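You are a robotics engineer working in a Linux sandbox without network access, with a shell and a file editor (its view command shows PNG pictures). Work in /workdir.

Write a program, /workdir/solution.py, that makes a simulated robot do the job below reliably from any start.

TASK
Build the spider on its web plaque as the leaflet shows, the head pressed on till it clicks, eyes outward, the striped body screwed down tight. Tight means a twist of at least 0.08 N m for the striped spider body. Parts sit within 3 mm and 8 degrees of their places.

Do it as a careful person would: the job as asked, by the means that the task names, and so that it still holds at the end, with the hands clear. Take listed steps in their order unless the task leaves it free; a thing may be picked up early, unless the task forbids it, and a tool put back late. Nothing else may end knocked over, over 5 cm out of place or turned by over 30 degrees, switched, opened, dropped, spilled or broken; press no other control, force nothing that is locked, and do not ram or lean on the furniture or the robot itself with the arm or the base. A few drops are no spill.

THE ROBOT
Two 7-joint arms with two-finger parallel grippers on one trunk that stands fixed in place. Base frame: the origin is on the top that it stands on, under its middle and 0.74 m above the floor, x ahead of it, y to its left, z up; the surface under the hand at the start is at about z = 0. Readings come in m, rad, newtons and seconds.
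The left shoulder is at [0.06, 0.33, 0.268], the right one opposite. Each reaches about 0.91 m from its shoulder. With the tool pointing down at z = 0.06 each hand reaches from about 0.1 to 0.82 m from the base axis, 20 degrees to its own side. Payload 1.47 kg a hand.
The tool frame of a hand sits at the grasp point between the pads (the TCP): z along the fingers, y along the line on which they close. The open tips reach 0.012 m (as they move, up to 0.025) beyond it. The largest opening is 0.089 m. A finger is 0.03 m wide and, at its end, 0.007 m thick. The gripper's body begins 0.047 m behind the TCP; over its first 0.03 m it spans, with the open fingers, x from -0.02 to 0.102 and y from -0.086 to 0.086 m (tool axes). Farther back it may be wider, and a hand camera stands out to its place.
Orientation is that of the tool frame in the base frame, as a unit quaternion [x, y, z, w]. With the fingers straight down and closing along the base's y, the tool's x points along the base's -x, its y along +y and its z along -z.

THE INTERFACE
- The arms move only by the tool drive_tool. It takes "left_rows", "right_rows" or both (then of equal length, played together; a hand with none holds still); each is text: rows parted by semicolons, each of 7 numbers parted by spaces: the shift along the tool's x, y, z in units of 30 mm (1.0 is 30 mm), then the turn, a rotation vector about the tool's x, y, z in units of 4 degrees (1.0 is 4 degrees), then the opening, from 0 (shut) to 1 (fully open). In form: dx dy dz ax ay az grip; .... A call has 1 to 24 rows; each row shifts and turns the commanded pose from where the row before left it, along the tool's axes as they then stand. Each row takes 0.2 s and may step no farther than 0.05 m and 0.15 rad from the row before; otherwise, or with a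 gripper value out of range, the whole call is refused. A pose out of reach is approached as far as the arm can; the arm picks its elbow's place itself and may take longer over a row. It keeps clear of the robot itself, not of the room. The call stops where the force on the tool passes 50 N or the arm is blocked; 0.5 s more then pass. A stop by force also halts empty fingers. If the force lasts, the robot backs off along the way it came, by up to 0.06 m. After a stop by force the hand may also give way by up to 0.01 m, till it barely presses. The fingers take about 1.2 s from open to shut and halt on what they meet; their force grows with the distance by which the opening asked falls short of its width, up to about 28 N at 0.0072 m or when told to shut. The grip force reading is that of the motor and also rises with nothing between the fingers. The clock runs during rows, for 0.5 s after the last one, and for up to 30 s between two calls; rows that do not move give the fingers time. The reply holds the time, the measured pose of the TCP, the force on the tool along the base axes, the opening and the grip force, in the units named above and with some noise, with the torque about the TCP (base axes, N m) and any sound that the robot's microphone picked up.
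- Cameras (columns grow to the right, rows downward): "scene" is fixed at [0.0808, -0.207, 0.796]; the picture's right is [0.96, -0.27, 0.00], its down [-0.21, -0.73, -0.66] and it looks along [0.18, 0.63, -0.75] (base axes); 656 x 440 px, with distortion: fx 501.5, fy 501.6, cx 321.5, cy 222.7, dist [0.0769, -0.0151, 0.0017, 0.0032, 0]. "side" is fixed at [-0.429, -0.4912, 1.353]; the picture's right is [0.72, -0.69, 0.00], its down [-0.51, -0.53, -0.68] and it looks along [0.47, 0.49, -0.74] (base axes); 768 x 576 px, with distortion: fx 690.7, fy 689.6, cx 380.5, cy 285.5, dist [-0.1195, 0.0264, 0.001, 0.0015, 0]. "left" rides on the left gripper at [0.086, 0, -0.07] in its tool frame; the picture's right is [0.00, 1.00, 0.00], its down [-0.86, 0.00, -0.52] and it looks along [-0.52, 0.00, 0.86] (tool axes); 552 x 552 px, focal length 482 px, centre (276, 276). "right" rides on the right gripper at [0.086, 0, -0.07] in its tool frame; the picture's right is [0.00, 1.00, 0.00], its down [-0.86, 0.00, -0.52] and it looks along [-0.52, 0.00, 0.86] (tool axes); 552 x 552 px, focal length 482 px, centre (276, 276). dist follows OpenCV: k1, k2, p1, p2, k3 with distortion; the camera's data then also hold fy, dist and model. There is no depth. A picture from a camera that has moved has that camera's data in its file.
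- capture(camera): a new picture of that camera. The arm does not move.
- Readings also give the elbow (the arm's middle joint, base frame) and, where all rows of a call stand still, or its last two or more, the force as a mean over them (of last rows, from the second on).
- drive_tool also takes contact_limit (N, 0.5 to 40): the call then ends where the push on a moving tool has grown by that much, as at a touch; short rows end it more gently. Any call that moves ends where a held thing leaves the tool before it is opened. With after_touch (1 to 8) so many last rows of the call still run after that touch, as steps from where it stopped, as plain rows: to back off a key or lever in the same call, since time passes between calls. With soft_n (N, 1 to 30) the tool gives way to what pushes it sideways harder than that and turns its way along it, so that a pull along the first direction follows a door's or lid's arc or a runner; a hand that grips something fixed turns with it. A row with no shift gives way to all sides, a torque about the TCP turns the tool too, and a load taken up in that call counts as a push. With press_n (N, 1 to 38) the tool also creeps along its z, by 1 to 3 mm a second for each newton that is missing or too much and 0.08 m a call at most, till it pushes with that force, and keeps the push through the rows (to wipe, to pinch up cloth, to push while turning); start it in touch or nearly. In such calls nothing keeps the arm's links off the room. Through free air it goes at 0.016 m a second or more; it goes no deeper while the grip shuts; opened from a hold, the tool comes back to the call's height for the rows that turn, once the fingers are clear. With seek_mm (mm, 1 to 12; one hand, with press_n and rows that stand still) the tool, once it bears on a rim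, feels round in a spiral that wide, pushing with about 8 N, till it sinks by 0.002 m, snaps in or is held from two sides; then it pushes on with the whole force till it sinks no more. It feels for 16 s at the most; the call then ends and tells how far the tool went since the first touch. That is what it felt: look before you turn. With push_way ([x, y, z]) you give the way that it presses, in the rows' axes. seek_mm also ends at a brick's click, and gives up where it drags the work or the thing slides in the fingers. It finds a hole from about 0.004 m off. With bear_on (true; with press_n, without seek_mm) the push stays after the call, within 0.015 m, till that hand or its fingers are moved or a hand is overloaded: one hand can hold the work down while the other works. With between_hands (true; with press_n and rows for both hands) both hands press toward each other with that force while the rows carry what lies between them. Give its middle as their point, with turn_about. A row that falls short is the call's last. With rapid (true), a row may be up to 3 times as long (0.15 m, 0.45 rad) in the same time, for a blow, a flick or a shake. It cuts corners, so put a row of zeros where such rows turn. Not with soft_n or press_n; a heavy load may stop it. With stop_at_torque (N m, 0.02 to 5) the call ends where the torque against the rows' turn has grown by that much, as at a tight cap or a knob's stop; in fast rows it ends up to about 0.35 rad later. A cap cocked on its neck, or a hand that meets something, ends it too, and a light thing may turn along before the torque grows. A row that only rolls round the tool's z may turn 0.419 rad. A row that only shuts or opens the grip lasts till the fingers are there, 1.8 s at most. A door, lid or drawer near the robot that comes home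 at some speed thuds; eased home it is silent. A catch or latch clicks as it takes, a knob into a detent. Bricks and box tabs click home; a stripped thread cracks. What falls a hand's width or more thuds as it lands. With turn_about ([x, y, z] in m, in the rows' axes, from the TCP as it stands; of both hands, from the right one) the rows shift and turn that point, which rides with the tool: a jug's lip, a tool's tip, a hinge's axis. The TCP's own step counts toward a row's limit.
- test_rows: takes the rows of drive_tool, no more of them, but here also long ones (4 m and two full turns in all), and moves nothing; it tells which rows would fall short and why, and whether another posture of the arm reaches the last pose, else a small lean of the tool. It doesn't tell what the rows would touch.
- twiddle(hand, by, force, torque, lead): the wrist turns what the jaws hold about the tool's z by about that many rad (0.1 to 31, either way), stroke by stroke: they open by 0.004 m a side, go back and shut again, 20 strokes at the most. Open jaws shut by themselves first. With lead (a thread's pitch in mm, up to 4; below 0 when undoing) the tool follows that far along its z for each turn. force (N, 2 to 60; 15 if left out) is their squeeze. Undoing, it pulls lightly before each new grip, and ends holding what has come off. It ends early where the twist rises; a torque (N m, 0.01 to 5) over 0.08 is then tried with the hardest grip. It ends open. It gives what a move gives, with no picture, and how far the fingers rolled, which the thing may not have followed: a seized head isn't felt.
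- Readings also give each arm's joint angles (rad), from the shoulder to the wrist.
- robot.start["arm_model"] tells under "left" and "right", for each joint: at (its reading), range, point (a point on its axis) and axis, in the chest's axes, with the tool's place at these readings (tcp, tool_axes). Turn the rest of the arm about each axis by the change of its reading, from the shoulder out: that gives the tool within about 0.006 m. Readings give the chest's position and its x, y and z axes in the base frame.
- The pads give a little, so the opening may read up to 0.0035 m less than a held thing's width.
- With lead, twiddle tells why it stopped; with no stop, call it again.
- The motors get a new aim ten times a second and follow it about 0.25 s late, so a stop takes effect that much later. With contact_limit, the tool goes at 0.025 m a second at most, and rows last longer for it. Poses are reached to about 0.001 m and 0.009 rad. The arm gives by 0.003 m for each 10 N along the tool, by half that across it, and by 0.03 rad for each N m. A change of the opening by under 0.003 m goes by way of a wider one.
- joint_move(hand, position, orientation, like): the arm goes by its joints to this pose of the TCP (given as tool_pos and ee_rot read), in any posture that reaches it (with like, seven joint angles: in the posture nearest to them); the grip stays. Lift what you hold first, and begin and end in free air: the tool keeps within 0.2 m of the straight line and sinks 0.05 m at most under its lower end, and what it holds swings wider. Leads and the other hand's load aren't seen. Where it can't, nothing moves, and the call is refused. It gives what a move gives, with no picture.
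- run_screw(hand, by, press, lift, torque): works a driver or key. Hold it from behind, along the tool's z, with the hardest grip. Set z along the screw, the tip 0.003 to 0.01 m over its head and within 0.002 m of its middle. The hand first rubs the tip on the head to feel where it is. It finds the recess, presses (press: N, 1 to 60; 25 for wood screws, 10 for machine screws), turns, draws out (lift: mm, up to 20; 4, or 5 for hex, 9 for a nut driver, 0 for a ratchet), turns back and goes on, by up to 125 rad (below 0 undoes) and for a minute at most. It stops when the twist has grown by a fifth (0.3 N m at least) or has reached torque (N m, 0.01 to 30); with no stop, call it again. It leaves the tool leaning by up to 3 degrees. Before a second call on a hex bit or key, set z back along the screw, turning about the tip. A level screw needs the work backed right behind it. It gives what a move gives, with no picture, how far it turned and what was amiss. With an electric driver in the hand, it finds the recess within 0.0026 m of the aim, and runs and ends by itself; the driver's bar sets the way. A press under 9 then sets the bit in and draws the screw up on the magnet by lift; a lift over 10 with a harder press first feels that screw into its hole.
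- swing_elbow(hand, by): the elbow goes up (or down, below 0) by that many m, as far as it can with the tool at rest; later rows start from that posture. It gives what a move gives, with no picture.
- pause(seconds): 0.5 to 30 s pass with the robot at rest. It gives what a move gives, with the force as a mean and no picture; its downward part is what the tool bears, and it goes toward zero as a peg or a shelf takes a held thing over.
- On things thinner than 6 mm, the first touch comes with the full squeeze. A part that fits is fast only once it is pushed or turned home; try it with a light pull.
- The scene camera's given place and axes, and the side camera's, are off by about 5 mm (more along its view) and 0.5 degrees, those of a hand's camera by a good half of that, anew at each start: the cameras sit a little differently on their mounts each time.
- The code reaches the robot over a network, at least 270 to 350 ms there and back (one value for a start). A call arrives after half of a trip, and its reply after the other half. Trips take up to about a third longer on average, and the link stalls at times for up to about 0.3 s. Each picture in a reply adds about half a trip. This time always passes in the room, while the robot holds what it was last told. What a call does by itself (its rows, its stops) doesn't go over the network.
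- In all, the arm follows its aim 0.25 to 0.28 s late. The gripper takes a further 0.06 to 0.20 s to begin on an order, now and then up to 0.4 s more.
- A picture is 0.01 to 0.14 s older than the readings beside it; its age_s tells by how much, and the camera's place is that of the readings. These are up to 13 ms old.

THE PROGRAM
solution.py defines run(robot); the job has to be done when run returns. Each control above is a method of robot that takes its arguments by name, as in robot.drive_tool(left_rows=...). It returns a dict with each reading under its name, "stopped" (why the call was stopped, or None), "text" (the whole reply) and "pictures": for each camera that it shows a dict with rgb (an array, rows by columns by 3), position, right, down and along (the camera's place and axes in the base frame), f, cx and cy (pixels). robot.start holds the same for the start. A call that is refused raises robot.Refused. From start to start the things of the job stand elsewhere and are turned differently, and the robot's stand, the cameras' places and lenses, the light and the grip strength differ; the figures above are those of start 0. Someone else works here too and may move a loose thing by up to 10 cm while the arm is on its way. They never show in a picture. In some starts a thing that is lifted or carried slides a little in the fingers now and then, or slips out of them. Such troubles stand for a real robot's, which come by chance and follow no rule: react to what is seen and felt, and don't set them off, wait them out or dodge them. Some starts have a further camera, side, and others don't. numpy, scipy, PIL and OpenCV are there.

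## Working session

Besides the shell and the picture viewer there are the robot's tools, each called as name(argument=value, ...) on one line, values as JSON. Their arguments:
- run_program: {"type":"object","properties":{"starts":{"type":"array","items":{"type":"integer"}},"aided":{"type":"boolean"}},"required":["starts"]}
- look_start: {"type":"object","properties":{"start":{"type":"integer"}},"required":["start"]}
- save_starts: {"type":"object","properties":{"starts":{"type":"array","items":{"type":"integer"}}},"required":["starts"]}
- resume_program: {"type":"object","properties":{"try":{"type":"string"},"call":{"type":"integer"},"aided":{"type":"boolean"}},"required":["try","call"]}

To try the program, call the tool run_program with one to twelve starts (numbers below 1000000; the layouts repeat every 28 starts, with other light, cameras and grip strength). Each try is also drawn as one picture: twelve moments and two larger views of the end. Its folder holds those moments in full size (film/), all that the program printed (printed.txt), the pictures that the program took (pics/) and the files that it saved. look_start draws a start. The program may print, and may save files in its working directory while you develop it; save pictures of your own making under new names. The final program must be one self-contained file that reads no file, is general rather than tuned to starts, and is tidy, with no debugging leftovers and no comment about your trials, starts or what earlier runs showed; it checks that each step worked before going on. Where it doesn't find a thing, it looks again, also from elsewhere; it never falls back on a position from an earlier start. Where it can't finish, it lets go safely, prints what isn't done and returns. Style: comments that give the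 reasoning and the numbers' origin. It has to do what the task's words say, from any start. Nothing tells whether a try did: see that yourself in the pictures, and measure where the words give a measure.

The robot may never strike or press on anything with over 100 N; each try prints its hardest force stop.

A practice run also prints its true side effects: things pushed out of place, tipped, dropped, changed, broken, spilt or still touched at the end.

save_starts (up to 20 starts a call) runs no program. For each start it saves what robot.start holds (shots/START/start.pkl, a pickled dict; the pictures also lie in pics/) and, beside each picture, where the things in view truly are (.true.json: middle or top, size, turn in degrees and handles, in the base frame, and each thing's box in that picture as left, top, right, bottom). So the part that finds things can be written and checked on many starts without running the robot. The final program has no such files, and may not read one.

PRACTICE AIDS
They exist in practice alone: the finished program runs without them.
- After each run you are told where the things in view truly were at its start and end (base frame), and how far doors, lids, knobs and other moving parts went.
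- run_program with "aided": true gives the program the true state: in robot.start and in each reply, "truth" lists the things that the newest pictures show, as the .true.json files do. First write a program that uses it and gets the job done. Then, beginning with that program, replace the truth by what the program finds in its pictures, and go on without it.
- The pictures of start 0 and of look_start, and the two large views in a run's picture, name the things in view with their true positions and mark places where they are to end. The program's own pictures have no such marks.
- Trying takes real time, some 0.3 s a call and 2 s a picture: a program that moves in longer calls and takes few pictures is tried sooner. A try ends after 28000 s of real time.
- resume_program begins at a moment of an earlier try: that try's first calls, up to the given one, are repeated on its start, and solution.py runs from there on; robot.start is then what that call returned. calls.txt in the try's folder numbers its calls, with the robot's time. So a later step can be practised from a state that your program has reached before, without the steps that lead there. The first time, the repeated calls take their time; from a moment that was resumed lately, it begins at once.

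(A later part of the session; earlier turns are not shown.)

```bash
cd /workdir; ls; wc -l src/*.py dev/*.py; ls runs | tail -20
```

```text
dev
mont.py
pics
runs
shots
solution.py
src
start0
truths.py
    91 src/00_head.py
    22 src/01_log.py
   213 src/10_kin.py
   316 src/20_arm.py
   214 src/30_fit.py
   131 src/35_parts.py
   284 src/40_find.py
   293 src/50_sight.py
    77 src/60_grasp.py
   554 src/70_build.py
  2195 dev/S.py
    20 dev/a_jm.py
    25 dev/a_jm2.py
    38 dev/a_jm3.py
    19 dev/a_jm4.py
    33 dev/a_jm5.py
    15 dev/a_jm6.py
    13 dev/a_self.py
    17 dev/a_self2.py
    14 dev/a_self3.py
    17 dev/a_self4.py
    36 dev/a_self5.py
     7 dev/a_wall.py
    41 dev/base0.py
     8 dev/build.py
    28 dev/d14.py
     8 dev/e1.py
    58 dev/e_common.py
    29 dev/e_geo.py
    30 dev/e_survey.py
     9 dev/ed.py
    20 dev/feas.py
    27 dev/feas2.py
    13 dev/feas3.py
    59 dev/geo.py
    23 dev/geo1.py
    44 dev/geo2.py
    10 dev/geo3.py
    30 dev/geo4.py
    20 dev/geo5.py
    21 dev/geo6.py
    46 dev/kin0.py
    15 dev/lay.py
     8 dev/near.py
     8 dev/ov.py
    16 dev/ov2.py
    12 dev/plot.py
    22 dev/rd.py
     8 dev/show.py
    10 dev/t1.py
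    16 dev/t2.py
     5 dev/t3.py
    15 dev/t4.py
    27 dev/t5.py
    27 dev/t5b.py
     9 dev/t6.py
    16 dev/t7.py
    14 dev/t8.py
     7 dev/v1.py
    11 dev/w1.py
     7 dev/w2.py
    34 dev/x_drop.py
    40 dev/x_jm.py
    31 dev/x_jm2.py
    35 dev/x_self.py
    48 dev/x_self2.py
  5609 total
021_start19
021_start8
022_start17
022_start8
023_start12
023_start15
023_start3
023_start5
024_start1
024_start12
024_start17
024_start26
024_start5
024_start8
025_start0
025_start13
025_start2
025_start4
025_start7
025_start9
```

```bash
cd /workdir; cat src/70_build.py
```

```text
# ---------------------------------------------------------------------------------------------------------------
# The job
# ---------------------------------------------------------------------------------------------------------------

# A part is measured in the hand this high over its seat: lower down, the grey hub behind it would blur its outline.
HOVER = 0.05
# How far above its seat each part begins to enter, and the push that takes it home (the head clicks at about 14 N).
ENTRY = {"short": HUB_Z - WEB_Z, "long": HUB_Z - WEB_Z, "head": HUB_Z - WEB_Z, "body": STUD_Z - BOSS_Z}
PUSH = {"short": 6, "long": 6, "head": 20, "body": 5}
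# The body drops over its stud till this much is left for the thread.  It is tightened to well over the 0.08 N m asked.
THREAD, TWIST = 4.5 * MM, 0.24
# The last turning goes in steps of this angle, under a push that keeps the plaque from turning on the table.
NUDGE, HOLD_DOWN = 0.027, 18
# The job has some 25 steps when all goes well.
MAX_STEPS = 45


def over(T):
    return [shift(z=HOVER) @ T]


def back_and_up(T):
    return [T @ shift(z=-HOVER), shift(z=HOVER) @ T]


class Builder:
    """The left arm builds the spider; the kit lies before it, mostly out of the right arm's reach."""

    def __init__(self, robot):
        self.room = Room()
        self.arm, self.idle = Arm(robot, "left", self.room), Arm(robot, "right", self.room)
        self.arm.other, self.idle.other = self.idle, self.arm
        self.sight = Sight(robot, self.arm, self.room)
        self.kind, self.held = None, None         # what is in the hand, and its pose in the tool frame
        self.refusals = 0                         # how often it would not go into its place when held as it is
        self.detours = 0                          # how often the present part has been put down and taken anew
        self.lost = None                          # where a part was when it went missing
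        self.turned = 0.0                         # how far the body has been turned
        self.legs_checked = self.tight = False

    # Holding

    def hold(self, kind, held):
        self.kind, self.held = kind, held
        self.arm.load = np.zeros((0, 4)) if kind is None else SHAPES[kind].spheres_at(held)
        self.arm.least_gap = -np.inf if kind is None else 0.5 * self.arm.gap

    def let_go(self, gap):
        self.hold(None, None)
        self.arm.grip(gap)

    def measure_hold(self, view):
        """See how the part sits in the fingers: it may have turned as they shut, or slid since."""
        shape, T = SHAPES[self.kind], view.tool @ self.held
        found = fit(shape, [view], T, [.002, .001, .002, .02, .1, .1 if self.kind == "head" else .02], (9, 6, 4, 2.5, 2))
        if found[1] < 0.7:
            # With the pads flat on its sides, a leg can only slide and turn between them.
            flat = self.kind in SOCKETS and min(abs(self.arm.gap - w) for w in (KNEE_WIDTH, BAR_WIDTH)) < 1.3 * MM
            flat = flat and abs(self.held[1, 1]) > 0.9
            centre, rolls = shift(*apply(self.held, shape.pivot)), (0,) if flat or self.kind not in SOCKETS else (0, -.35, .35)
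            guesses = [view.tool @ centre @ shift(x, 0, z) @ spin(a, b) @ inverse(centre) @ self.held
                       for x, z, a, b in product((-4 * MM, 4 * MM), (0, 5 * MM), rolls, (-0.3, 0, 0.3))]
            other = best_fit(self.kind, [view], guesses, [.004, .001, .004, .02, .2, .02] if flat else [.004] * 3 + [.15] * 3, ())
            found = other if other[1] > found[1] + 0.08 else found
        log("hold", self.kind, change_between(T, found[0], shape.pivot) * np.r_[[1000] * 3, [1 / DEG] * 3], found[1], self.arm.gap, view=view, kind=self.kind, T=found[0])
        if found[1] < 0.35:
            self.refusals += 1
            raise Setback("it does not sit in the fingers as it should")
        self.hold(self.kind, inverse(view.tool) @ found[0])

    def rise(self):
        """Up from among the things on the table, or back along the fingers if there is no room above."""
        arm = self.arm
        spheres = np.vstack([hand_spheres(arm.gap), arm.load])
        short = TRAVEL_FLOOR + 0.012 - (apply(arm.tool, spheres[:, :3])[:, 2] - spheres[:, 3]).min()
        if short > 0.005:
            ways = [shift(z=short) @ arm.tool, arm.tool @ shift(z=-short)]
            free = [T for T in ways if arm.clear_to(T, margin=0, things=np.zeros((0, 4)), floor=-1) is not None]
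            arm.move((free or ways[1:])[0], step=0.015)

    # Taking a part

    def at_seat(self, kind):
        """How clearances are reckoned on the plaque.  The spheres stand 2 mm proud of the legs' flat sides."""
        return dict(gap=RELEASE[kind], margin=-3 * MM, things=self.sight.things(), load=np.zeros((0, 4)), floor=WEB_Z + 4 * MM)

    def seat_poses(self, number, held):
        """Tool poses that put a part that is held so into this seat; the body goes on any way round."""
        kind, seat = SEATS[number]
        return [(0, self.sight.plaque @ seat @ spin(z=a * DEG) @ inverse(held)) for a in range(0, 360, 30 if kind == "body" else 360)]

    def seat_strains(self, number, held):
        """The arm's strain at this seat with its wrist bent forward and backward; infinite where it cannot get there."""
        strains = []
        for only in ([0, np.inf], [np.inf, 0]):
            poses = [(np.array(only), T) for _, T in self.seat_poses(number, held)]
            ways = self.arm.ways_in(poses, over, **self.at_seat(SEATS[number][0]))
            strains.append(min([strain(q)[0] for q, _ in islice(ways, 2)], default=np.inf))
        return np.array(strains)

    def choose(self, kind):
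        """A loose part of this kind whose pose is sure.  One that has fallen on the plaque comes first."""
        sight = self.sight
        for distance in (0.42, 0.3, 0.24, None):
            tried = []
            while True:
                parts = [p for p in sight.loose if p.kind == kind and p not in tried]
                if not parts or len(tried) == 6:
                    break
                part = max(parts, key=lambda p: min(p.share, 0.6) - 0.05 * len(p.failed)
                           + 0.2 * (sight.on_plaque(p.centre) and p.share > LIKELY[kind])
                           - 0.05 * np.linalg.norm(p.centre - self.arm.tool[:3, 3]))
                likely = part.share > LIKELY[kind]
                if sight.examine(part):
                    return part
                tried.append(part)
                if likely and part not in sight.loose:
                    sight.search(part.centre, 0.36, radius=0.2)
            if distance:
                sight.tumbled.add(kind)
                sight.search(sight.plaque[:3, 3], distance)
        raise Trouble(f"no {NAMES[kind]} is to be found")

    def grasp_poses(self, part, number, how):
        """The tool poses at which a part might be taken, each with its cost and its grasp."""
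        arm, kind, shape = self.arm, part.kind, SHAPES[part.kind]
        hand, things = hand_spheres(how["gap"]), how["things"]
        column = arm.chain.spheres(arm.q, hand)
        column = np.c_[column[0][0], column[1]][column[2] == 0]
        seat_costs, out = {}, []
        for grasp in GRASPS[kind]:
            T = part.T @ grasp.at
            centres = apply(T, hand[:, :3])[None]
            if (slant(T) > 58 * DEG or self.room.distance(centres, hand[:, 3], how["floor"]) < how["margin"]
                    or nearest(centres, hand[:, 3], column[:, :3], column[:, 3]) < SELF_MARGIN
                    or nearest(centres, hand[:, 3], things[:, :3], things[:, 3]) < how["margin"]):
                continue
            # If it cannot go straight to its seat, the part is stood up on a free spot and taken anew.
            after = np.full(2, DETOUR * (1 + self.detours) + max(slant(grasp.held) - 45 * DEG, 0) * 8)
            if grasp.direct and kind == SEATS[number][0]:
                key = grasp.held.round(6).tobytes()
                if key not in seat_costs:
                    seat_costs[key] = self.seat_strains(number, inverse(grasp.held))
                after = np.minimum(after, seat_costs[key] + 5 * slant(grasp.held))
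            shunned = sum(6 * (gap_between(T, other)[1] < 25 * DEG) for other in part.failed)
            out.append((grasp.cost + 4 * slant(T) + after + shunned, T, grasp))
        return out

    def fetch(self, part, number):
        """Take a part and lift it."""
        arm, sight, kind, shape = self.arm, self.sight, part.kind, SHAPES[part.kind]
        things = sight.things(but=part)
        for opening, margin in ((OPEN[kind], 2.5 * MM), (RELEASE[kind] + 3 * MM, -2 * MM)):
            floor = (WEB_Z if sight.on_plaque(part.centre) else 0) + 2.5 * MM - margin
            how = dict(gap=opening, margin=margin, things=things, floor=floor)
            poses = self.grasp_poses(part, number, how)
            if abs(arm.opening * FULL_GAP - opening) > MM:
                arm.grip(opening)
            T = arm.enter([p[:2] for p in poses], back_and_up, **how)
            if T is not None:
                break
        else:
            part.failed.append(np.eye(4))
            raise Setback("there is no way to it")
        cost, _, grasp = next(p for p in poses if p[1] is T)
        view = sight.look()
        seen, share = best_fit(kind, [view], [part.T], STANDING[kind] if lean(part.T) < 0.3 else [.002] * 3 + [.05] * 3, sight.mounted())
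        seen = grounded(kind, view, seen)
        log("fetch", kind, six(part.T), "cost", cost, "slant", slant(T) / DEG, "grasp", six(grasp.held), "q", arm.q, "change", six(inverse(part.T) @ seen), share, view=view, kind=kind, T=seen)
        if share < 0.35:
            part.failed.append(T)
            raise Setback("it is not where it was")
        part.T, T = seen, seen @ grasp.at
        part.failed.append(T)
        if arm.move(T, step=0.01, contact_limit=5):
            arm.settle(T, within=1.2 * MM if grasp.cost < 6 else 0.5 * MM)
        if gap_between(arm.tool, T)[0] > 3.5 * MM:
            log("short", six(inverse(T) @ arm.tool))
            arm.move(arm.tool @ shift(z=-HOVER))
            raise Setback("the fingers do not get to it")
        arm.grip(0)
        log("shut", arm.gap, six(inverse(T) @ arm.tool), arm.force)
        if not -3.5 * MM < arm.gap - grasp.width < 7 * MM + (grasp.width == 2 * KNEE_RADIUS) * 4 * MM:
            arm.grip(opening)
            arm.move(arm.tool @ shift(z=-HOVER))
            raise Setback("the fingers missed it")
        sight.loose.remove(part)
        self.room.things = sight.things()
        self.hold(kind, inverse(grasp.held))
        self.refusals = 0 if grasp.direct and kind == SEATS[number][0] and arm.gap < grasp.width + 2.5 * MM else 2
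        arm.move(shift(z=HOVER) @ arm.tool, step=0.015)

    # Standing it up on the table

    def free_spots(self):
        """The best few bare places on the table, well clear of the robot's foot, the wall and the leaflet."""
        sight, things = self.sight, self.sight.things()
        room = np.minimum(ndimage.distance_transform_edt(ndimage.binary_closing(sight.bare)) * 0.005, 0.06)[::3, ::3].ravel()
        cells = TABLE[::3, ::3].reshape(-1, 3)
        room = np.minimum(room, np.linalg.norm(cells[:, None, :2] - things[:, :2], axis=2).min(1) - 0.01)
        room = np.minimum(room, np.linalg.norm(cells - sight.plaque[:3, 3], axis=1) - WEB_RADIUS)
        reach = np.linalg.norm((cells - SHOULDER["left"])[:, :2], axis=1)
        cramped = np.maximum.reduce([0.27 - reach, reach - 0.55, 0.085 - self.room.free(cells), 0.2 - np.linalg.norm(cells, axis=1),
                                     0.13 - (self.room.wall - cells[:, 1]), 0.1 - cells[:, 0], 0 * reach])
        cost = 150 * (0.06 - room) + 100 * cramped + 4 * np.linalg.norm(cells - sight.plaque[:3, 3], axis=1)
        spots = []
        for i in np.argsort(cost):
            if room[i] > 0.025 and len(spots) < 6 and all(np.linalg.norm(cells[i] - c) > 0.05 for _, c in spots):
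                spots.append((cost[i], cells[i]))
        return spots

    def standing_poses(self, spots):
        """Tool poses that stand the held part on these spots, or turn it as far toward upright as the hand can.

        A leg that would fall over sideways is laid down instead, with its knee pointing away from the arm: the hand
        can then take it from there and stand it up.
        """
        shape, hand = SHAPES[self.kind], hand_spheres(OPEN[self.kind])
        now = self.arm.tool @ self.held

        def on_table(T):
            return shift(*-apply(T, shape.pivot)[:2], -apply(T, shape.corners)[:, 2].min()) @ T

        for left in np.arange(0, 180, 15) * DEG:
            T = on_table(raised(now, now[:3, 2], left))
            tool = T @ inverse(self.held)
            if slant(tool) < 62 * DEG and (apply(tool, hand[:, :3])[:, 2] - hand[:, 3]).min() > 0:
                break
        lying = self.kind in SOCKETS and abs(T[2, 1]) > 0.15
        if lying:
            T = on_table(raised(now, now[:3, 1] * np.sign(now[2, 1])))
        out = []
        for (cost, spot), a in product(spots, range(0, 360, 30)):
            there = shift(*spot) @ spin(z=a * DEG) @ T
            inward = 1 - there[:3, 2] @ unit((spot - SHOULDER["left"]) * [1, 1, 0])
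            out.append((cost + 5 * lying * inward, there @ inverse(self.held)))
        return out

    def set_down(self):
        """Stand the held part on a free spot, from where it can be taken as it should."""
        arm, sight, kind = self.arm, self.sight, self.kind
        how = dict(gap=OPEN[kind], margin=-MM, things=sight.things(), load=np.zeros((0, 4)))
        spots = self.free_spots()
        for _ in range(3):
            T = arm.enter(self.standing_poses(spots), lambda T: back_and_up(T)[::-1], **how)
            if T is None:
                raise Setback("there is no room to put it down")
            spot = apply(T @ self.held, SHAPES[kind].pivot) * [1, 1, 0]
            self.refusals = 2
            try:
                self.measure_hold(sight.look())
            except Slipped:
                raise
            except Setback:
                pass                      # put down as it is, it can be looked at from all sides
            T = self.standing_poses([(0, spot)])[0][1]
            if arm.clear_to(T, **how) is not None:
                break
        else:
            raise Setback("there is no room to put it down")
        arm.move(shift(z=0.012) @ T, step=0.015, contact_limit=5)
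        arm.move(shift(z=-4 * MM) @ T, step=2 * MM, contact_limit=2)
        log("set down", kind, six(T @ self.held), six(inverse(T) @ arm.tool), arm.force)
        sight.loose.append(Part(kind, arm.tool @ self.held, 0.6))
        sight.tumbled |= {kind} if lean(arm.tool @ self.held) > 0.2 else set()
        self.detours += 1
        self.let_go(OPEN[kind])
        arm.move(arm.tool @ shift(z=-HOVER), step=0.015)

    # Putting it in its place

    def line_up(self, number):
        """Bring the held part just over its seat, going by where the camera sees both.  Gives the tool's pose at home."""
        arm, sight, kind, shape = self.arm, self.sight, self.kind, SHAPES[self.kind]
        for _ in range(4):
            T = arm.enter(self.seat_poses(number, self.held), over, **self.at_seat(kind))
            if T is None:
                break
            seat = inverse(sight.plaque) @ T @ self.held
            view = sight.look()
            self.measure_hold(view)
            if not sight.track_plaque(view, [(shape, view.tool @ self.held)]):
                sight.locate_plaque((shape, self.held))
                continue
            T = sight.plaque @ seat @ inverse(self.held)
            if slant(T) > 40 * DEG:
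                break
            if arm.clear_to(T, **self.at_seat(kind)) is None:
                continue
            if not arm.move(shift(z=ENTRY[kind] + 5 * MM) @ T, step=0.012, contact_limit=3):
                raise Setback("something is in the way")
            view = sight.look()
            if not sight.track_plaque(view, [(shape, view.tool @ self.held)]):
                self.rise()
                continue
            T = sight.plaque @ seat @ inverse(self.held)
            arm.settle(shift(z=ENTRY[kind] + 3 * MM) @ T)
            return T
        self.refusals = 2
        raise Setback("it cannot be brought to its place when held so")

    def put_on(self, number):
        """Push the held part home; for the body, down to where its thread begins."""
        arm, sight, kind = self.arm, self.sight, self.kind
        home = self.line_up(number)
        self.refusals += 1
        down = dict(push_way=(home[:3, :3].T @ (0, 0, -1)).tolist())
        within = {"body": THREAD + 2.5 * MM, "head": 8 * MM}.get(kind, 4.5 * MM)     # the head first rests on its catch

        def height():
            return arm.tool[2, 3] - home[2, 3]

        log("lined up", kind, six(inverse(home) @ arm.tool))
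        for _ in range(3):                # pressing lightly, the hand comes down by about 1.2 mm a row
            arm.drive(arm.still(15), press_n=3, **down)
            if arm.force[2] > 1.5 or height() < within:
                break
        log("lowered", height() * 1000, arm.force)
        if height() > within:
            arm.drive(arm.still(3), press_n=4, seek_mm=3, **down)
            log("sought", height() * 1000, arm.force)
        clicked = False
        if height() < ENTRY[kind] - 3 * MM:
            for push in (PUSH[kind], 30) if kind == "head" else (PUSH[kind],):
                clicked = clicked or "heard: snap" in arm.drive(arm.still(6), press_n=push, **down)["text"]
                log("pushed", height() * 1000, arm.force, clicked)
        if height() > within or kind == "head" and not clicked and height() > 0.5 * MM:
            raise Setback("it does not go home")
        sight.seated.append(number)
        self.detours = 0
        self.let_go(RELEASE[kind])
        arm.move(shift(z=HOVER) @ arm.tool, step=0.01)
        if kind != "body":
            self.check(sight.look(), [number])

    def check(self, view, numbers):
        """See that these parts sit in their places.  Any that do not count as loose again."""
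        sight = self.sight
        if not sight.track_plaque(view):
            view = sight.locate_plaque()
        for number in numbers:
            kind, seat = SEATS[number]
            for attempt in range(3):
                others = [m for i, m in zip(sight.seated, sight.mounted()) if i != number]
                T, share = best_fit(kind, [view], [sight.plaque @ seat], [.0015] * 3 + [.06] * 3, others)
                off = change_between(sight.plaque @ seat, T, SHAPES[kind].pivot)
                log("check", number, off * np.r_[[1000] * 3, [1 / DEG] * 3], share)
                # A little inside the 3 mm and 8 degrees that are allowed.
                if share > 0.4 and np.linalg.norm(off[:3]) < 2.6 * MM and np.linalg.norm(off[3:]) < 7 * DEG:
                    break
                sides = (heading(T) + 2.2 + 1.9 * attempt,)
                view = attempt < 2 and sight.look_at(apply(T, SHAPES[kind].pivot), 0.2, sides) or view
                if not sight.track_plaque(view):
                    view = sight.locate_plaque()
            else:
                if BODY in sight.seated:
                    raise Trouble(f"the {NAMES[kind]} does not sit in its place")
                sight.seated.remove(number)
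                self.lost = apply(T, SHAPES[kind].pivot)

    # Screwing the body down

    def screwed(self, T, angle):
        """The pose T turned about the stud, clockwise as seen from above."""
        stud = shift(*apply(self.sight.plaque, BODY_SEAT[:3, 3]))
        return stud @ spin(z=-angle) @ inverse(stud) @ T

    def turning_room(self, way, how, q=None):
        """How far the hand can turn this way about the stud, from the posture q or from here."""
        q = self.arm.q if q is None else q
        T, angle = shift(*self.arm.bias) @ self.arm.chain.tool(q), 0.0
        while angle < 4.7:
            q = self.arm.clear_to(self.screwed(T, way * (angle + 0.3)), q, **how)
            if q is None or abs(q[6]) > JOINT_HIGH[6] - 0.15 or joint_room(q)[0] < 0.1:
                break
            angle += 0.3
        return angle

    def screw_row(self, angle):
        """The row that turns the hand about the stud by this angle, and the way down in its axes."""
        T = self.arm.aim
        D = inverse(T) @ self.screwed(T, angle)
        return np.r_[D[:3, 3] / ROW_SHIFT, turn_of(D) / ROW_TURN, self.arm.opening], (-T[2, :3]).tolist()

    def turn(self, angle, step, **how):
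        """Turn the hand about the stud.  True if it ran to its end."""
        count = int(np.ceil(abs(angle) / step - 1e-6))
        for first in range(0, count, 24):
            rows = min(count - first, 24)
            row, down = self.screw_row(angle / count)
            if how:
                self.arm.drive([row] * rows, push_way=down, **how)
            else:
                self.arm.drive([row] * rows, self.screwed(self.arm.aim, angle * rows / count))
            if self.arm.halted:
                return False
        return True

    def twist(self):
        """The torque about the stud with which the body resists."""
        lever = self.arm.tool[:3, 3] - self.sight.plaque[:3, 3]
        return self.arm.read("ft_torque")[2] + np.cross(lever * [1, 1, 0], self.arm.force)[2]

    def tighten(self, room):
        """Turn on in small steps till the wrist's sensor reads the full twist twice.  True if it does.

        A stop by torque does not do for the end, as the hand then turns back a little.
        """
        arm, readings = self.arm, [0.0]
        for _ in range(int(min(room, 0.9) / NUDGE)):
            row, down = self.screw_row(NUDGE * (readings[-1] < TWIST))
            arm.drive([row] + arm.still(2), press_n=HOLD_DOWN, push_way=down)
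            readings.append(self.twist())
            log("tighten", readings[-1], arm.read("ft_torque"), arm.force, arm.q[6])
            if readings[-2] >= TWIST and readings[-1] > 0.7 * TWIST:
                return True
        return False

    def around_body(self, yaw, pitch):
        """The tool's pose with the fingers round the body, when that is halfway down its thread."""
        middle = self.sight.plaque @ BODY_SEAT @ shift(z=THREAD / 2 + SHAPES["body"].pivot[2])
        return middle @ spin(z=yaw) @ spin(y=pitch) @ shift(z=RISE["body"]) @ DOWN

    def screwing_ways(self, how):
        """Postures over the body from which it can be turned in long strokes, the best first, each with its pitch.

        Near the column, the elbow cannot bend enough for an upright hand; it then has to lean.
        """
        arm, ways = self.arm, []
        for pitch in np.array([0, 12, -12, 24, -24]) * DEG:
            poses = [(0, self.around_body(a * DEG, pitch)) for a in range(0, 360, 30)]
            for q, T in islice(arm.ways_in(poses, over, **how), 3):
                low = arm.clear_to(T, q, **how)
                room = 0 if low is None else sum(self.turning_room(way, how, low) for way in (-1, 1))
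                ways += [(min(room, 3) - 2 * abs(pitch) - 0.2 * strain(q)[0], q, pitch)] * (room > 0.8)
            if max([way[0] for way in ways], default=0) > 2.6:
                break
        return [way[1:] for way in sorted(ways, key=lambda way: -way[0])]

    def strokes(self, pitch, how):
        """Turn the body stroke by stroke, pressing so that the plaque stays put, till the twist rises."""
        arm, sight = self.arm, self.sight

        def around_body():
            return self.around_body(heading(inverse(sight.plaque) @ arm.tool) + np.pi, pitch)

        if not arm.move(around_body(), step=0.01, contact_limit=5):
            raise Setback("the fingers do not get round the body")
        while not self.tight:
            if self.turned > 45:          # the thread has three turns, which is 19 rad
                raise Trouble("the body does not get tight")
            arm.move(around_body())
            self.turn(-self.turning_room(-1, how), 0.14)
            if not sight.track_plaque(sight.look()):
                raise Setback("the plaque is not where it was")
            arm.settle(around_body())
            stroke = self.turning_room(1, how)
            if stroke < 0.5:
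                raise Setback("there is no room to turn the hand")
            arm.grip(0)
            if abs(arm.gap - WIDTH["body"]) > 5 * MM:
                raise Trouble("the body is not on its stud")
            self.turned += stroke
            # Slow rows, as a stop takes effect a quarter of a second late.
            if not self.turn(stroke, 0.1, press_n=0.6 * HOLD_DOWN, stop_at_torque=0.55 * TWIST):
                self.tight = self.tighten(self.turning_room(1, how))
            log("stroke", stroke, pitch, self.twist(), arm.force, arm.tool[:3, 3], arm.q)
            arm.grip(RELEASE["body"])

    def screw(self):
        """Screw the body down tight."""
        arm, sight = self.arm, self.sight
        how = dict(self.at_seat("body"), things=np.zeros((0, 4)), margin=5 * MM)
        arm.grip(OPEN["body"])
        pitch = next((pitch for q, pitch in self.screwing_ways(how) if arm.travel(q)), None)
        if pitch is None:
            raise Setback("there is no way to the body")
        if not sight.track_plaque(sight.look()):
            sight.locate_plaque()
            raise Setback("the plaque is not where it was")
        try:
            self.strokes(pitch, how)
        finally:
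            arm.grip(OPEN["body"])
            arm.move(shift(z=HOVER) @ arm.tool, step=0.01)

    # The order of things

    def step(self):
        """Do what comes next."""
        sight = self.sight
        number = next((i for i in range(len(SEATS)) if i not in sight.seated), None)
        if self.lost is not None:
            near, self.lost = self.lost, None
            self.arm.grip(OPEN["short"])
            sight.search(near, 0.3, radius=0.35)
        elif number is None:
            self.screw()
        elif self.kind is None:
            if number == BODY and not self.legs_checked:      # the body will lock the legs in
                self.check(sight.locate_plaque(), list(sight.seated))
                self.legs_checked = len(sight.seated) == BODY
            else:
                self.fetch(self.choose(SEATS[number][0]), number)
        elif self.refusals < 2 and self.kind == SEATS[number][0]:
            self.put_on(number)
        else:
            self.set_down()

    def build(self):
        self.idle.go([(0, shift(0.3, -0.33, 0.36) @ DOWN)])
        self.arm.grip(OPEN["short"])
        self.sight.survey()
        for _ in range(MAX_STEPS):
            try:
                self.rise()
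                self.step()
            except Slipped:
                log("SLIPPED", self.kind, self.arm.tool[:3, 3])
                self.lost = self.arm.tool[:3, 3]
                self.sight.tumbled.add(self.kind)
                self.hold(None, None)
            except Setback as why:
                log("SETBACK", why)
            if self.tight:
                self.check(self.sight.locate_plaque(), list(self.sight.seated))
                return
        raise Trouble("too much went wrong")

    def withdraw(self):
        """Put down whatever is in the hand, and take the hand clear."""
        try:
            if self.kind is not None:
                self.rise()
                self.set_down()
        except Setback:
            self.arm.move(shift(z=-self.arm.tool[2, 3]) @ self.arm.tool, step=5 * MM, contact_limit=2)
            self.let_go(self.arm.gap + 0.012)
        if self.arm.opening == 0:
            self.let_go(self.arm.gap + 0.01)
        self.rise()


def run(robot):
    builder = Builder(robot)
    try:
        builder.build()
        print("The spider is built and its body is tight.")
    except (Trouble, robot.Refused) as why:
        missing = [NAMES[kind] for i, (kind, _) in enumerate(SEATS) if i not in builder.sight.seated]
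        print(f"Not done: {why}.  Not in place: {', '.join(missing) or 'nothing'}.  The body is {'' if builder.tight else 'not '}tight.")
    builder.withdraw()
```

```bash
cd /workdir; cat src/00_head.py src/01_log.py src/20_arm.py
```

```text
"""Build the toy spider on its web plaque.

All lengths are in metres and all angles in radians unless a name says otherwise.  A pose is a 4 x 4 matrix.
"""
from contextlib import suppress
from itertools import islice, product

import cv2
import numpy as np
from scipy import ndimage
from scipy.optimize import least_squares
from scipy.spatial import ConvexHull
from scipy.spatial.transform import Rotation

MM = 0.001
DEG = np.pi / 180


class Setback(Exception):
    """A step did not work; it may work when tried afresh."""


class Slipped(Setback):
    """What the fingers held is gone."""


class Trouble(Exception):
    """The job cannot go on."""


def unit(v):
    v = np.asarray(v, float)
    return v / np.maximum(np.linalg.norm(v, axis=-1, keepdims=True), 1e-12)


def wrap(angle):
    return (angle + np.pi) % (2 * np.pi) - np.pi


def pose(position=(0, 0, 0), turn=(0, 0, 0)):
    """The pose with this position and this rotation vector."""
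    T = np.eye(4)
    T[:3, :3] = Rotation.from_rotvec(turn).as_matrix()
    T[:3, 3] = position
    return T


def shift(x=0.0, y=0.0, z=0.0):
    return pose((x, y, z))


def spin(x=0.0, y=0.0, z=0.0):
    return pose(turn=(x, y, z))


def inverse(T):
    out = np.eye(4)
    out[:3, :3] = T[:3, :3].T
    out[:3, 3] = -T[:3, :3].T @ T[:3, 3]
    return out


def apply(T, points):
    return np.asarray(points) @ T[:3, :3].T + T[:3, 3]


def turn_of(T):
    return Rotation.from_matrix(T[:3, :3]).as_rotvec()


def gap_between(A, B):
    """Distance and angle between two poses."""
    D = inverse(A) @ B
    return np.linalg.norm(D[:3, 3]), np.linalg.norm(turn_of(D))


def heading(T):
    return np.arctan2(T[1, 0], T[0, 0])


def lean(T):
    """Angle between a pose's z axis and the vertical."""
    return np.arccos(np.clip(T[2, 2], -1, 1))


def upright(x, y, z, yaw):
    return pose((x, y, z), (0, 0, yaw))


# Fingers straight down, the camera on the -x side and looking toward +x.
DOWN = spin(y=np.pi)


import pickle, time as _time
np.set_printoptions(precision=3, suppress=True, linewidth=200)
_T0 = _time.time()
_N = [0]
def six(T): return np.r_[T[:3, 3] * 1000, turn_of(T) / DEG].round(1)
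def log(*words, **data):
    with open("log.txt", "a") as f:
        if data:
            view = data.get("view")
            if view is not None:
                data["view"] = dict(picture=view.picture, gap=view.gap, correction=inverse(view.given) @ view.camera)
            with open("data.pkl", "ab") as g:
                pickle.dump((words[0], data), g)
            words = (f"[{_N[0]}]",) + words
            _N[0] += 1
        print(f"{_time.time() - _T0:5.0f}", *[round(w, 3) if isinstance(w, float) else w for w in words], file=f)
def log_reply(reply, arm):
    extra = [l for l in reply["text"].splitlines() if not l.startswith(("time", "left_", "right_", "chest", "left joints allow", "right joints allow", "head pan"))]
    if extra or reply["stopped"]:
        log("  reply", reply["time"], reply["stopped"], "|".join(extra)[:330], arm.tool[:3, 3], arm.force, arm.gap, arm.q.round(2))


# ---------------------------------------------------------------------------------------------------------------
# Moving an arm
# ---------------------------------------------------------------------------------------------------------------

FULL_GAP = 0.089
ROW_SHIFT, ROW_TURN = 0.03, 4 * DEG
# The hand camera as given: it looks 31 degrees off the fingers.  Its x is the picture's right, its z the view.
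CAMERA_MOUNT = shift(0.086, 0, -0.07) @ spin(y=-np.arctan2(0.517, 0.856)) @ spin(z=np.pi / 2)
# Joint moves do not end with the wrist (joint 6) nearly straight, nor pass through straight with a thing in the hand.
BENT = 0.22
# Nothing on the table stands higher than this, but for the spider's body once it is on.
TRAVEL_FLOOR = 0.05


def strain(q):
    """How much each posture is to be shunned: joints near their ends, twisted links, a wrist that is bent backward."""
    q = np.atleast_2d(q)
    twist, bend = np.abs(q[:, 2]), q[:, 5]
    return (4 * np.maximum(0.35 - joint_room(q), 0) + 0.5 * np.abs(q[:, 4]) + 0.3 * twist
            + 3 * np.maximum(twist - 1, 0) + 4 * np.maximum(0.5 - np.abs(bend), 0) + 2.0 * (bend < 0))


class Arm:
    """One arm: plans its way round the room by joint moves, and makes short straight moves by rows."""

    def __init__(self, robot, hand, room):
        self.robot, self.hand, self.room = robot, hand, room
        self.chain = Chain(hand)
        self.other = None                 # the other Arm
        self.reading = robot.start
        self.halted = False               # whether the last call was stopped or fell short
        self.bias = np.zeros(3)           # where the hand camera's data put the tool, less where its reading does
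        self.aim = self.tool              # rows go on from the commanded pose, which may be some mm off the measured
        self.opening = 1.0
        self.load = np.zeros((0, 4))      # what it holds, as spheres in the tool frame
        self.least_gap = -np.inf          # with the fingers nearer than this, the load is gone
        self.trail = []                   # the postures from which the last joint moves began
        self.random = np.random.default_rng(0)

    def read(self, name):
        return self.reading[f"{self.hand}_{name}"]

    @property
    def q(self):
        return np.array(self.read("joint angles"))

    @property
    def tool(self):
        return pose(self.read("tool_pos") + self.bias, Rotation.from_quat(self.read("ee_rot")).as_rotvec())

    def anchor(self, seen):
        """Take the tool to be where the latest picture has it: the two differ by about 1 mm, as the posture has it."""
        change = seen[:3, 3] - self.tool[:3, 3]
        self.bias = self.bias + change
        self.aim = shift(*change) @ self.aim

    @property
    def gap(self):
        return self.read("finger_gap")

    @property
    def force(self):
        return np.array(self.read("force"))

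    def slack(self, q, gap=None, margin=10 * MM, things=None, load=None, floor=0.0):
        """For each posture, how much clearance is left over; below zero it comes too near to something.

        The hand needs `margin`.  The links need 22 mm from the room: their shapes are only known to about 10 mm, and
        a joint move leaves the elbow about as far from where it was asked to be.
        """
        q = np.atleast_2d(q)
        if len(q) > 300:
            return np.concatenate([self.slack(q[i:i + 300], gap, margin, things, load, floor)
                                   for i in range(0, len(q), 300)])
        things = self.room.things if things is None else things
        in_hand = np.vstack([hand_spheres(self.gap if gap is None else gap), self.load if load is None else load])
        centres, radii, link = self.chain.spheres(q, in_hand)

        def of(*links):
            chosen = np.isin(link, links)
            return centres[:, chosen], radii[chosen]

        theirs, their_radii, _ = self.other.chain.spheres(self.other.q, hand_spheres(self.other.gap))
        robot = np.vstack([self.room.mast, np.c_[theirs[0], their_radii]])
        own = SELF_MARGIN + max(0.6 * margin, 1.5 * MM)
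        left = [self.room.distance(*of(7), floor) - margin, self.room.distance(*of(6), 0.07) - max(margin, 8 * MM),
                self.room.distance(*of(2, 3, 4, 5), 0.07) - 22 * MM,
                nearest(*of(2, 3, 4, 5, 6, 7), robot[:, :3], robot[:, 3]) - 20 * MM,
                nearest(*of(6, 7), *of(0, 1, 2)) - own, nearest(*of(5), *of(0, 1, 2)) - own - 12 * MM,
                nearest(*of(7), *of(3, 4, 5)) - own - 8 * MM, 0.3 * (joint_room(q) - 0.06)]
        if len(things):
            left.append(nearest(*of(7), things[:, :3], things[:, 3]) - margin)
        return np.min(left, 0)

    def _may_end(self, q):
        """Whether joint moves from here can end in each of these postures.

        The robot keeps to the posture that it is given only with the elbow high, and with joints 1 and 3 out of line.
        """
        tilt, twist, bend = q[..., 1], np.abs(q[..., 2]), q[..., 5]
        kept = (tilt > 0.25 * twist - 0.95) & (tilt < 1.3 - 0.25 * twist) & ((np.abs(tilt) > 0.07) | (twist < 0.7))
        return kept & (np.abs(bend) > BENT) & ((bend * self.q[5] > 0) | (len(self.load) == 0))

    def _clear(self, a, b, ends, **how):
        """Whether the straight way in joint space is clear.  Near the way's two ends the hand may be closer to things."""
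        way = np.linspace(a, b, int(np.abs(b - a).max() / 0.025) + 2)
        need = np.zeros(len(way))
        for end, spare in ends:
            need = np.minimum(need, spare + 0.03 * np.abs(way - end).max(1))
        coarse = slice(None, None, 6)
        return np.all(self.slack(way[coarse], **how) >= need[coarse]) and np.all(self.slack(way, **how) >= need)

    def route(self, goal, **how):
        """Postures to pass on the way to the goal (two trees grown toward each other), or None."""
        start = self.q
        ends = [(q, min(self.slack(q, **how)[0], 0) - MM) for q in (start, goal)]
        if self._clear(start, goal, ends, **how):
            return [goal]
        trees = [[[start]], [[goal]]]
        # The likeliest ways out are to rise from either end, and to go back the way the arm came.
        hints = [[], []]
        for end, height in product((0, 1), (0.05, 0.1, 0.16)):
            raised = self.chain.follow(trees[end][0][0], shift(z=height) @ self.chain.tool(trees[end][0][0]))
            hints[end] += [] if raised is None else [raised[-1]]
        hints[0] += self.trail[::-1]
        for attempt in range(500):
            here, there = trees[attempt % 2], trees[1 - attempt % 2]
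            if hints[attempt % 2]:
                sample, stride = hints[attempt % 2].pop(0), np.inf
            else:
                sample = start + (goal - start) * self.random.random() + self.random.normal(0, 0.25 + attempt / 200, 7)
                stride = 0.9
            branch = min(here, key=lambda b: np.linalg.norm(b[-1] - sample))
            step = sample - branch[-1]
            new = branch[-1] + step * min(1, stride / (np.linalg.norm(step) + 1e-9))
            if not self._may_end(new) or self.slack(new, **how)[0] < 0 or not self._clear(branch[-1], new, ends, **how):
                continue
            here.append(branch + [new])
            for twig in sorted(there, key=lambda b: np.linalg.norm(b[-1] - new))[:2]:
                if self._clear(new, twig[-1], ends, **how):
                    way = here[-1] + twig[::-1]
                    return self._shortened(way if attempt % 2 == 0 else way[::-1], ends, **how)
        return None

    def _shortened(self, way, ends, **how):
        out, i = [], 0
        while i < len(way) - 1:
            i = next(j for j in range(len(way) - 1, i, -1) if j == i + 1 or self._clear(way[i], way[j], ends, **how))
            out.append(way[i])
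        return out

    def _pieces(self, a, b):
        """Cut a stretch up till joint_move takes it.

        The tool may stray 0.2 m from the line and sink 0.05 m, and what it holds has to turn by about the shortest way.
        """
        way = np.linspace(a, b, 13)
        tools = [self.chain.tool(q) for q in way]
        at = np.array([T[:3, 3] for T in tools])
        stray = np.linalg.norm(at - np.linspace(at[0], at[-1], 13), axis=1).max()
        swing = gap_between(tools[0] @ pose(turn=turn_of(inverse(tools[0]) @ tools[-1]) / 2), tools[6])[1]
        if stray < 0.13 and at[:, 2].min() > min(at[0, 2], at[-1, 2]) - 0.035 and (swing < 0.3 or len(self.load) == 0):
            return [b]
        cut = min(way[2:-2], key=lambda q: np.linalg.norm(2 * q - a - b) + 100 * max(BENT - abs(q[5]), 0)
                  + 10 * (not self._may_end(q)))
        return self._pieces(a, cut) + self._pieces(cut, b)

    def _joint_move(self, q):
        T = self.chain.tool(q)
        self._note(self.robot.joint_move(hand=self.hand, position=T[:3, 3].tolist(), like=q.tolist(),
                                         orientation=Rotation.from_matrix(T[:3, :3]).as_quat().tolist()),
                   shift(*self.bias) @ T)

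    def _stride(self, q, floor):
        """One joint move.  Close to the column the robot refuses these, but rows along the same way may do."""
        start = self.q
        self.trail = self.trail[-9:] + [start]
        try:
            self._joint_move(q)
        except self.robot.Refused:
            way, at = np.linspace(self.q, q, int(np.abs(q - self.q).max() / 0.4) + 2)[1:], self.q
            stations = [shift(*self.bias) @ self.chain.tool(w) for w in way]
            for T in stations:
                at = at if at is None else self.clear_to(T, at, margin=3 * MM, floor=floor - 0.012)
            log("refused", self.q, q.round(2), self.slack(q), "rows:", at)
            return at is not None and all(self.move(T) for T in stations) and gap_between(self.tool, T)[0] < 0.01
        if self.reading["stopped"]:       # it has met something: go back a little the way it came
            with suppress(self.robot.Refused):
                self._joint_move(self.q + (start - self.q) * min(1, 0.25 / (np.abs(start - self.q).max() + 1e-6)))
            raise Setback("the arm met something on its way")
        return not self.halted

    def travel(self, goal, floor=TRAVEL_FLOOR):
        """Bring the tool to where this posture has it.  False if there is no clear way or the robot does not take it."""
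        for _ in range(3):
            way = self.route(goal, margin=12 * MM, floor=floor)
            if way is None:
                log("no route", self.q, goal.round(2))
                return False
            stops = [q for a, b in zip([self.q] + way, way) for q in self._pieces(a, b)]
            for q in stops:
                if not self._stride(q, floor):
                    return False
                if q is not stops[-1] and np.abs(self.q - q).max() > 0.15:
                    log("other posture", self.q, q.round(2))
                    break                 # the robot took another posture, so the rest of the way is planned anew
            else:
                return True
        return False

    def options(self, poses, lead=lambda q, T: q, **how):
        """Clear postures for any of these poses, the easiest first and unlike each other, as (posture, pose) pairs.

        Each pose comes with a cost, or with two: for a wrist that is bent forward and one that is bent backward.
        `lead` gives for each posture the one from which it is to be approached, or None if there is none.
        """
        sets = [self.chain.postures(shift(*-self.bias) @ T) for _, T in poses]
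        q, which = np.vstack(sets + [np.zeros((0, 7))]), np.repeat(np.arange(len(sets)), [len(s) for s in sets])
        cost = np.linalg.norm((q - self.q) * [1, 1, .7, 1, .7, .7, .25], axis=1) + strain(q)
        cost += np.array([np.broadcast_to(extra, 2) for extra, _ in poses]).reshape(-1, 2)[which, (q[:, 5] < 0) * 1]
        cost[~self._may_end(q)] = np.inf
        order = np.argsort(cost)[:np.isfinite(cost).sum()]
        tried = []
        for first in range(0, len(order), 120):
            batch = order[first:first + 120]
            slack = self.slack(q[batch], **how)
            for i in batch[slack >= 0][np.argsort((cost[batch] + 80 * np.maximum(0.012 - slack, 0))[slack >= 0])]:
                if len(tried) == 40:
                    return
                if all(np.abs(q[i] - other).max() > apart for other, apart in tried):
                    start = lead(q[i], poses[which[i]][1])
                    tried.append((q[i], 0.12 if start is None else 0.4))
                    if start is not None:
                        yield start, poses[which[i]][1]

    def go(self, poses, floor=TRAVEL_FLOOR):
        """Go to whichever of these (cost, pose) pairs is easiest.  Returns the pose, or None."""
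        ways = islice(self.options(poses, margin=12 * MM, floor=floor), 6)
        return next((T for q, T in ways if self.travel(q, floor)), None)

    def clear_to(self, T, q=None, spare=0.0, **how):
        """The posture at T if the rows from the posture q (or from here) to T are clear, else None."""
        way = self.chain.follow(self.q if q is None else q, shift(*-self.bias) @ T)
        return way[-1] if way is not None and self.slack(way, **how).min() >= -spare else None

    def ways_in(self, poses, around, **how):
        """Ways to work at one of these (cost, pose) pairs, the easiest first.

        `around` gives for a pose those from which the hand comes and to which it leaves by rows.  Each way is the
        posture at the first of these, and the pose.
        """
        def lead(q, T):
            first, *others = around(T)
            start = self.clear_to(first, q, **how)
            usable = start is not None and start[5] * q[5] > 0 and self._may_end(start)
            return start if usable and all(self.clear_to(other, q, **how) is not None for other in others) else None

        poses = sorted(poses, key=lambda p: np.min(p[0] + np.array([0, 2])))
        for first in range(0, len(poses), 12):
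            yield from islice(self.options(poses[first:first + 12], lead, **how), 4)

    def enter(self, poses, around, **how):
        """Go to where one of these ways begins.  Gives its pose, or None."""
        ways = islice(self.ways_in(poses, around, **how), 6)
        return next((T for q, T in ways if self.travel(q) and self.clear_to(T, spare=4 * MM, **how) is not None), None)

    def _note(self, reply, aim=None):
        self.reading = reply
        self.halted = bool(reply["stopped"]) or "out of reach" in reply["text"]
        self.aim = self.tool if aim is None or self.halted else aim
        log_reply(reply, self)  # log
        if self.gap < self.least_gap:
            raise Slipped("it slipped out of the fingers")
        return reply

    def rows(self, T, step=0.03, turn=0.12):
        D = inverse(self.aim) @ T
        count = int(max(np.linalg.norm(D[:3, 3]) / step, np.linalg.norm(turn_of(D)) / turn, 0.01) - 1e-6) + 1
        count = min(count, 22)
        part = turn_of(D) / count
        return [np.r_[spin(*(part * k))[:3, :3].T @ D[:3, 3] / count / ROW_SHIFT, part / ROW_TURN, self.opening]
                for k in range(count)]

    def _text(self, rows):
        return {f"{self.hand}_rows": "; ".join(" ".join(f"{v:.5f}" for v in row) for row in rows)}

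    def drive(self, rows, aim=None, **how):
        return self._note(self.robot.drive_tool(**self._text(rows), **how), aim)

    def still(self, count=1):
        return [np.r_[np.zeros(6), self.opening]] * count

    def move(self, T, step=0.03, **how):
        """Straight to T.  True if nothing stopped it."""
        self.drive(self.rows(T, step), T, **how)
        return not self.halted

    def settle(self, T, within=0.6 * MM, tries=2):
        """Bring the measured pose onto T.  The joints move in steps of 0.1 degrees, so it can take a few nudges."""
        for attempt in range(tries):
            error = T @ inverse(self.tool)
            miss = T[:3, 3] - self.tool[:3, 3]
            if np.linalg.norm(miss * [1, 1, 0.4]) < within and np.linalg.norm(turn_of(error)) < 0.5 * DEG:
                return True
            gain = 1.0 if attempt == 0 else 0.7
            aim = spin(*(gain * turn_of(error))) @ self.aim
            aim[:3, 3] = self.aim[:3, 3] + gain * miss
            if not self.move(aim):
                break
        return False

    def grip(self, gap):
        self.opening = float(np.clip(gap / FULL_GAP, 0, 1))
        return self.drive(self.still(), self.aim)
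```

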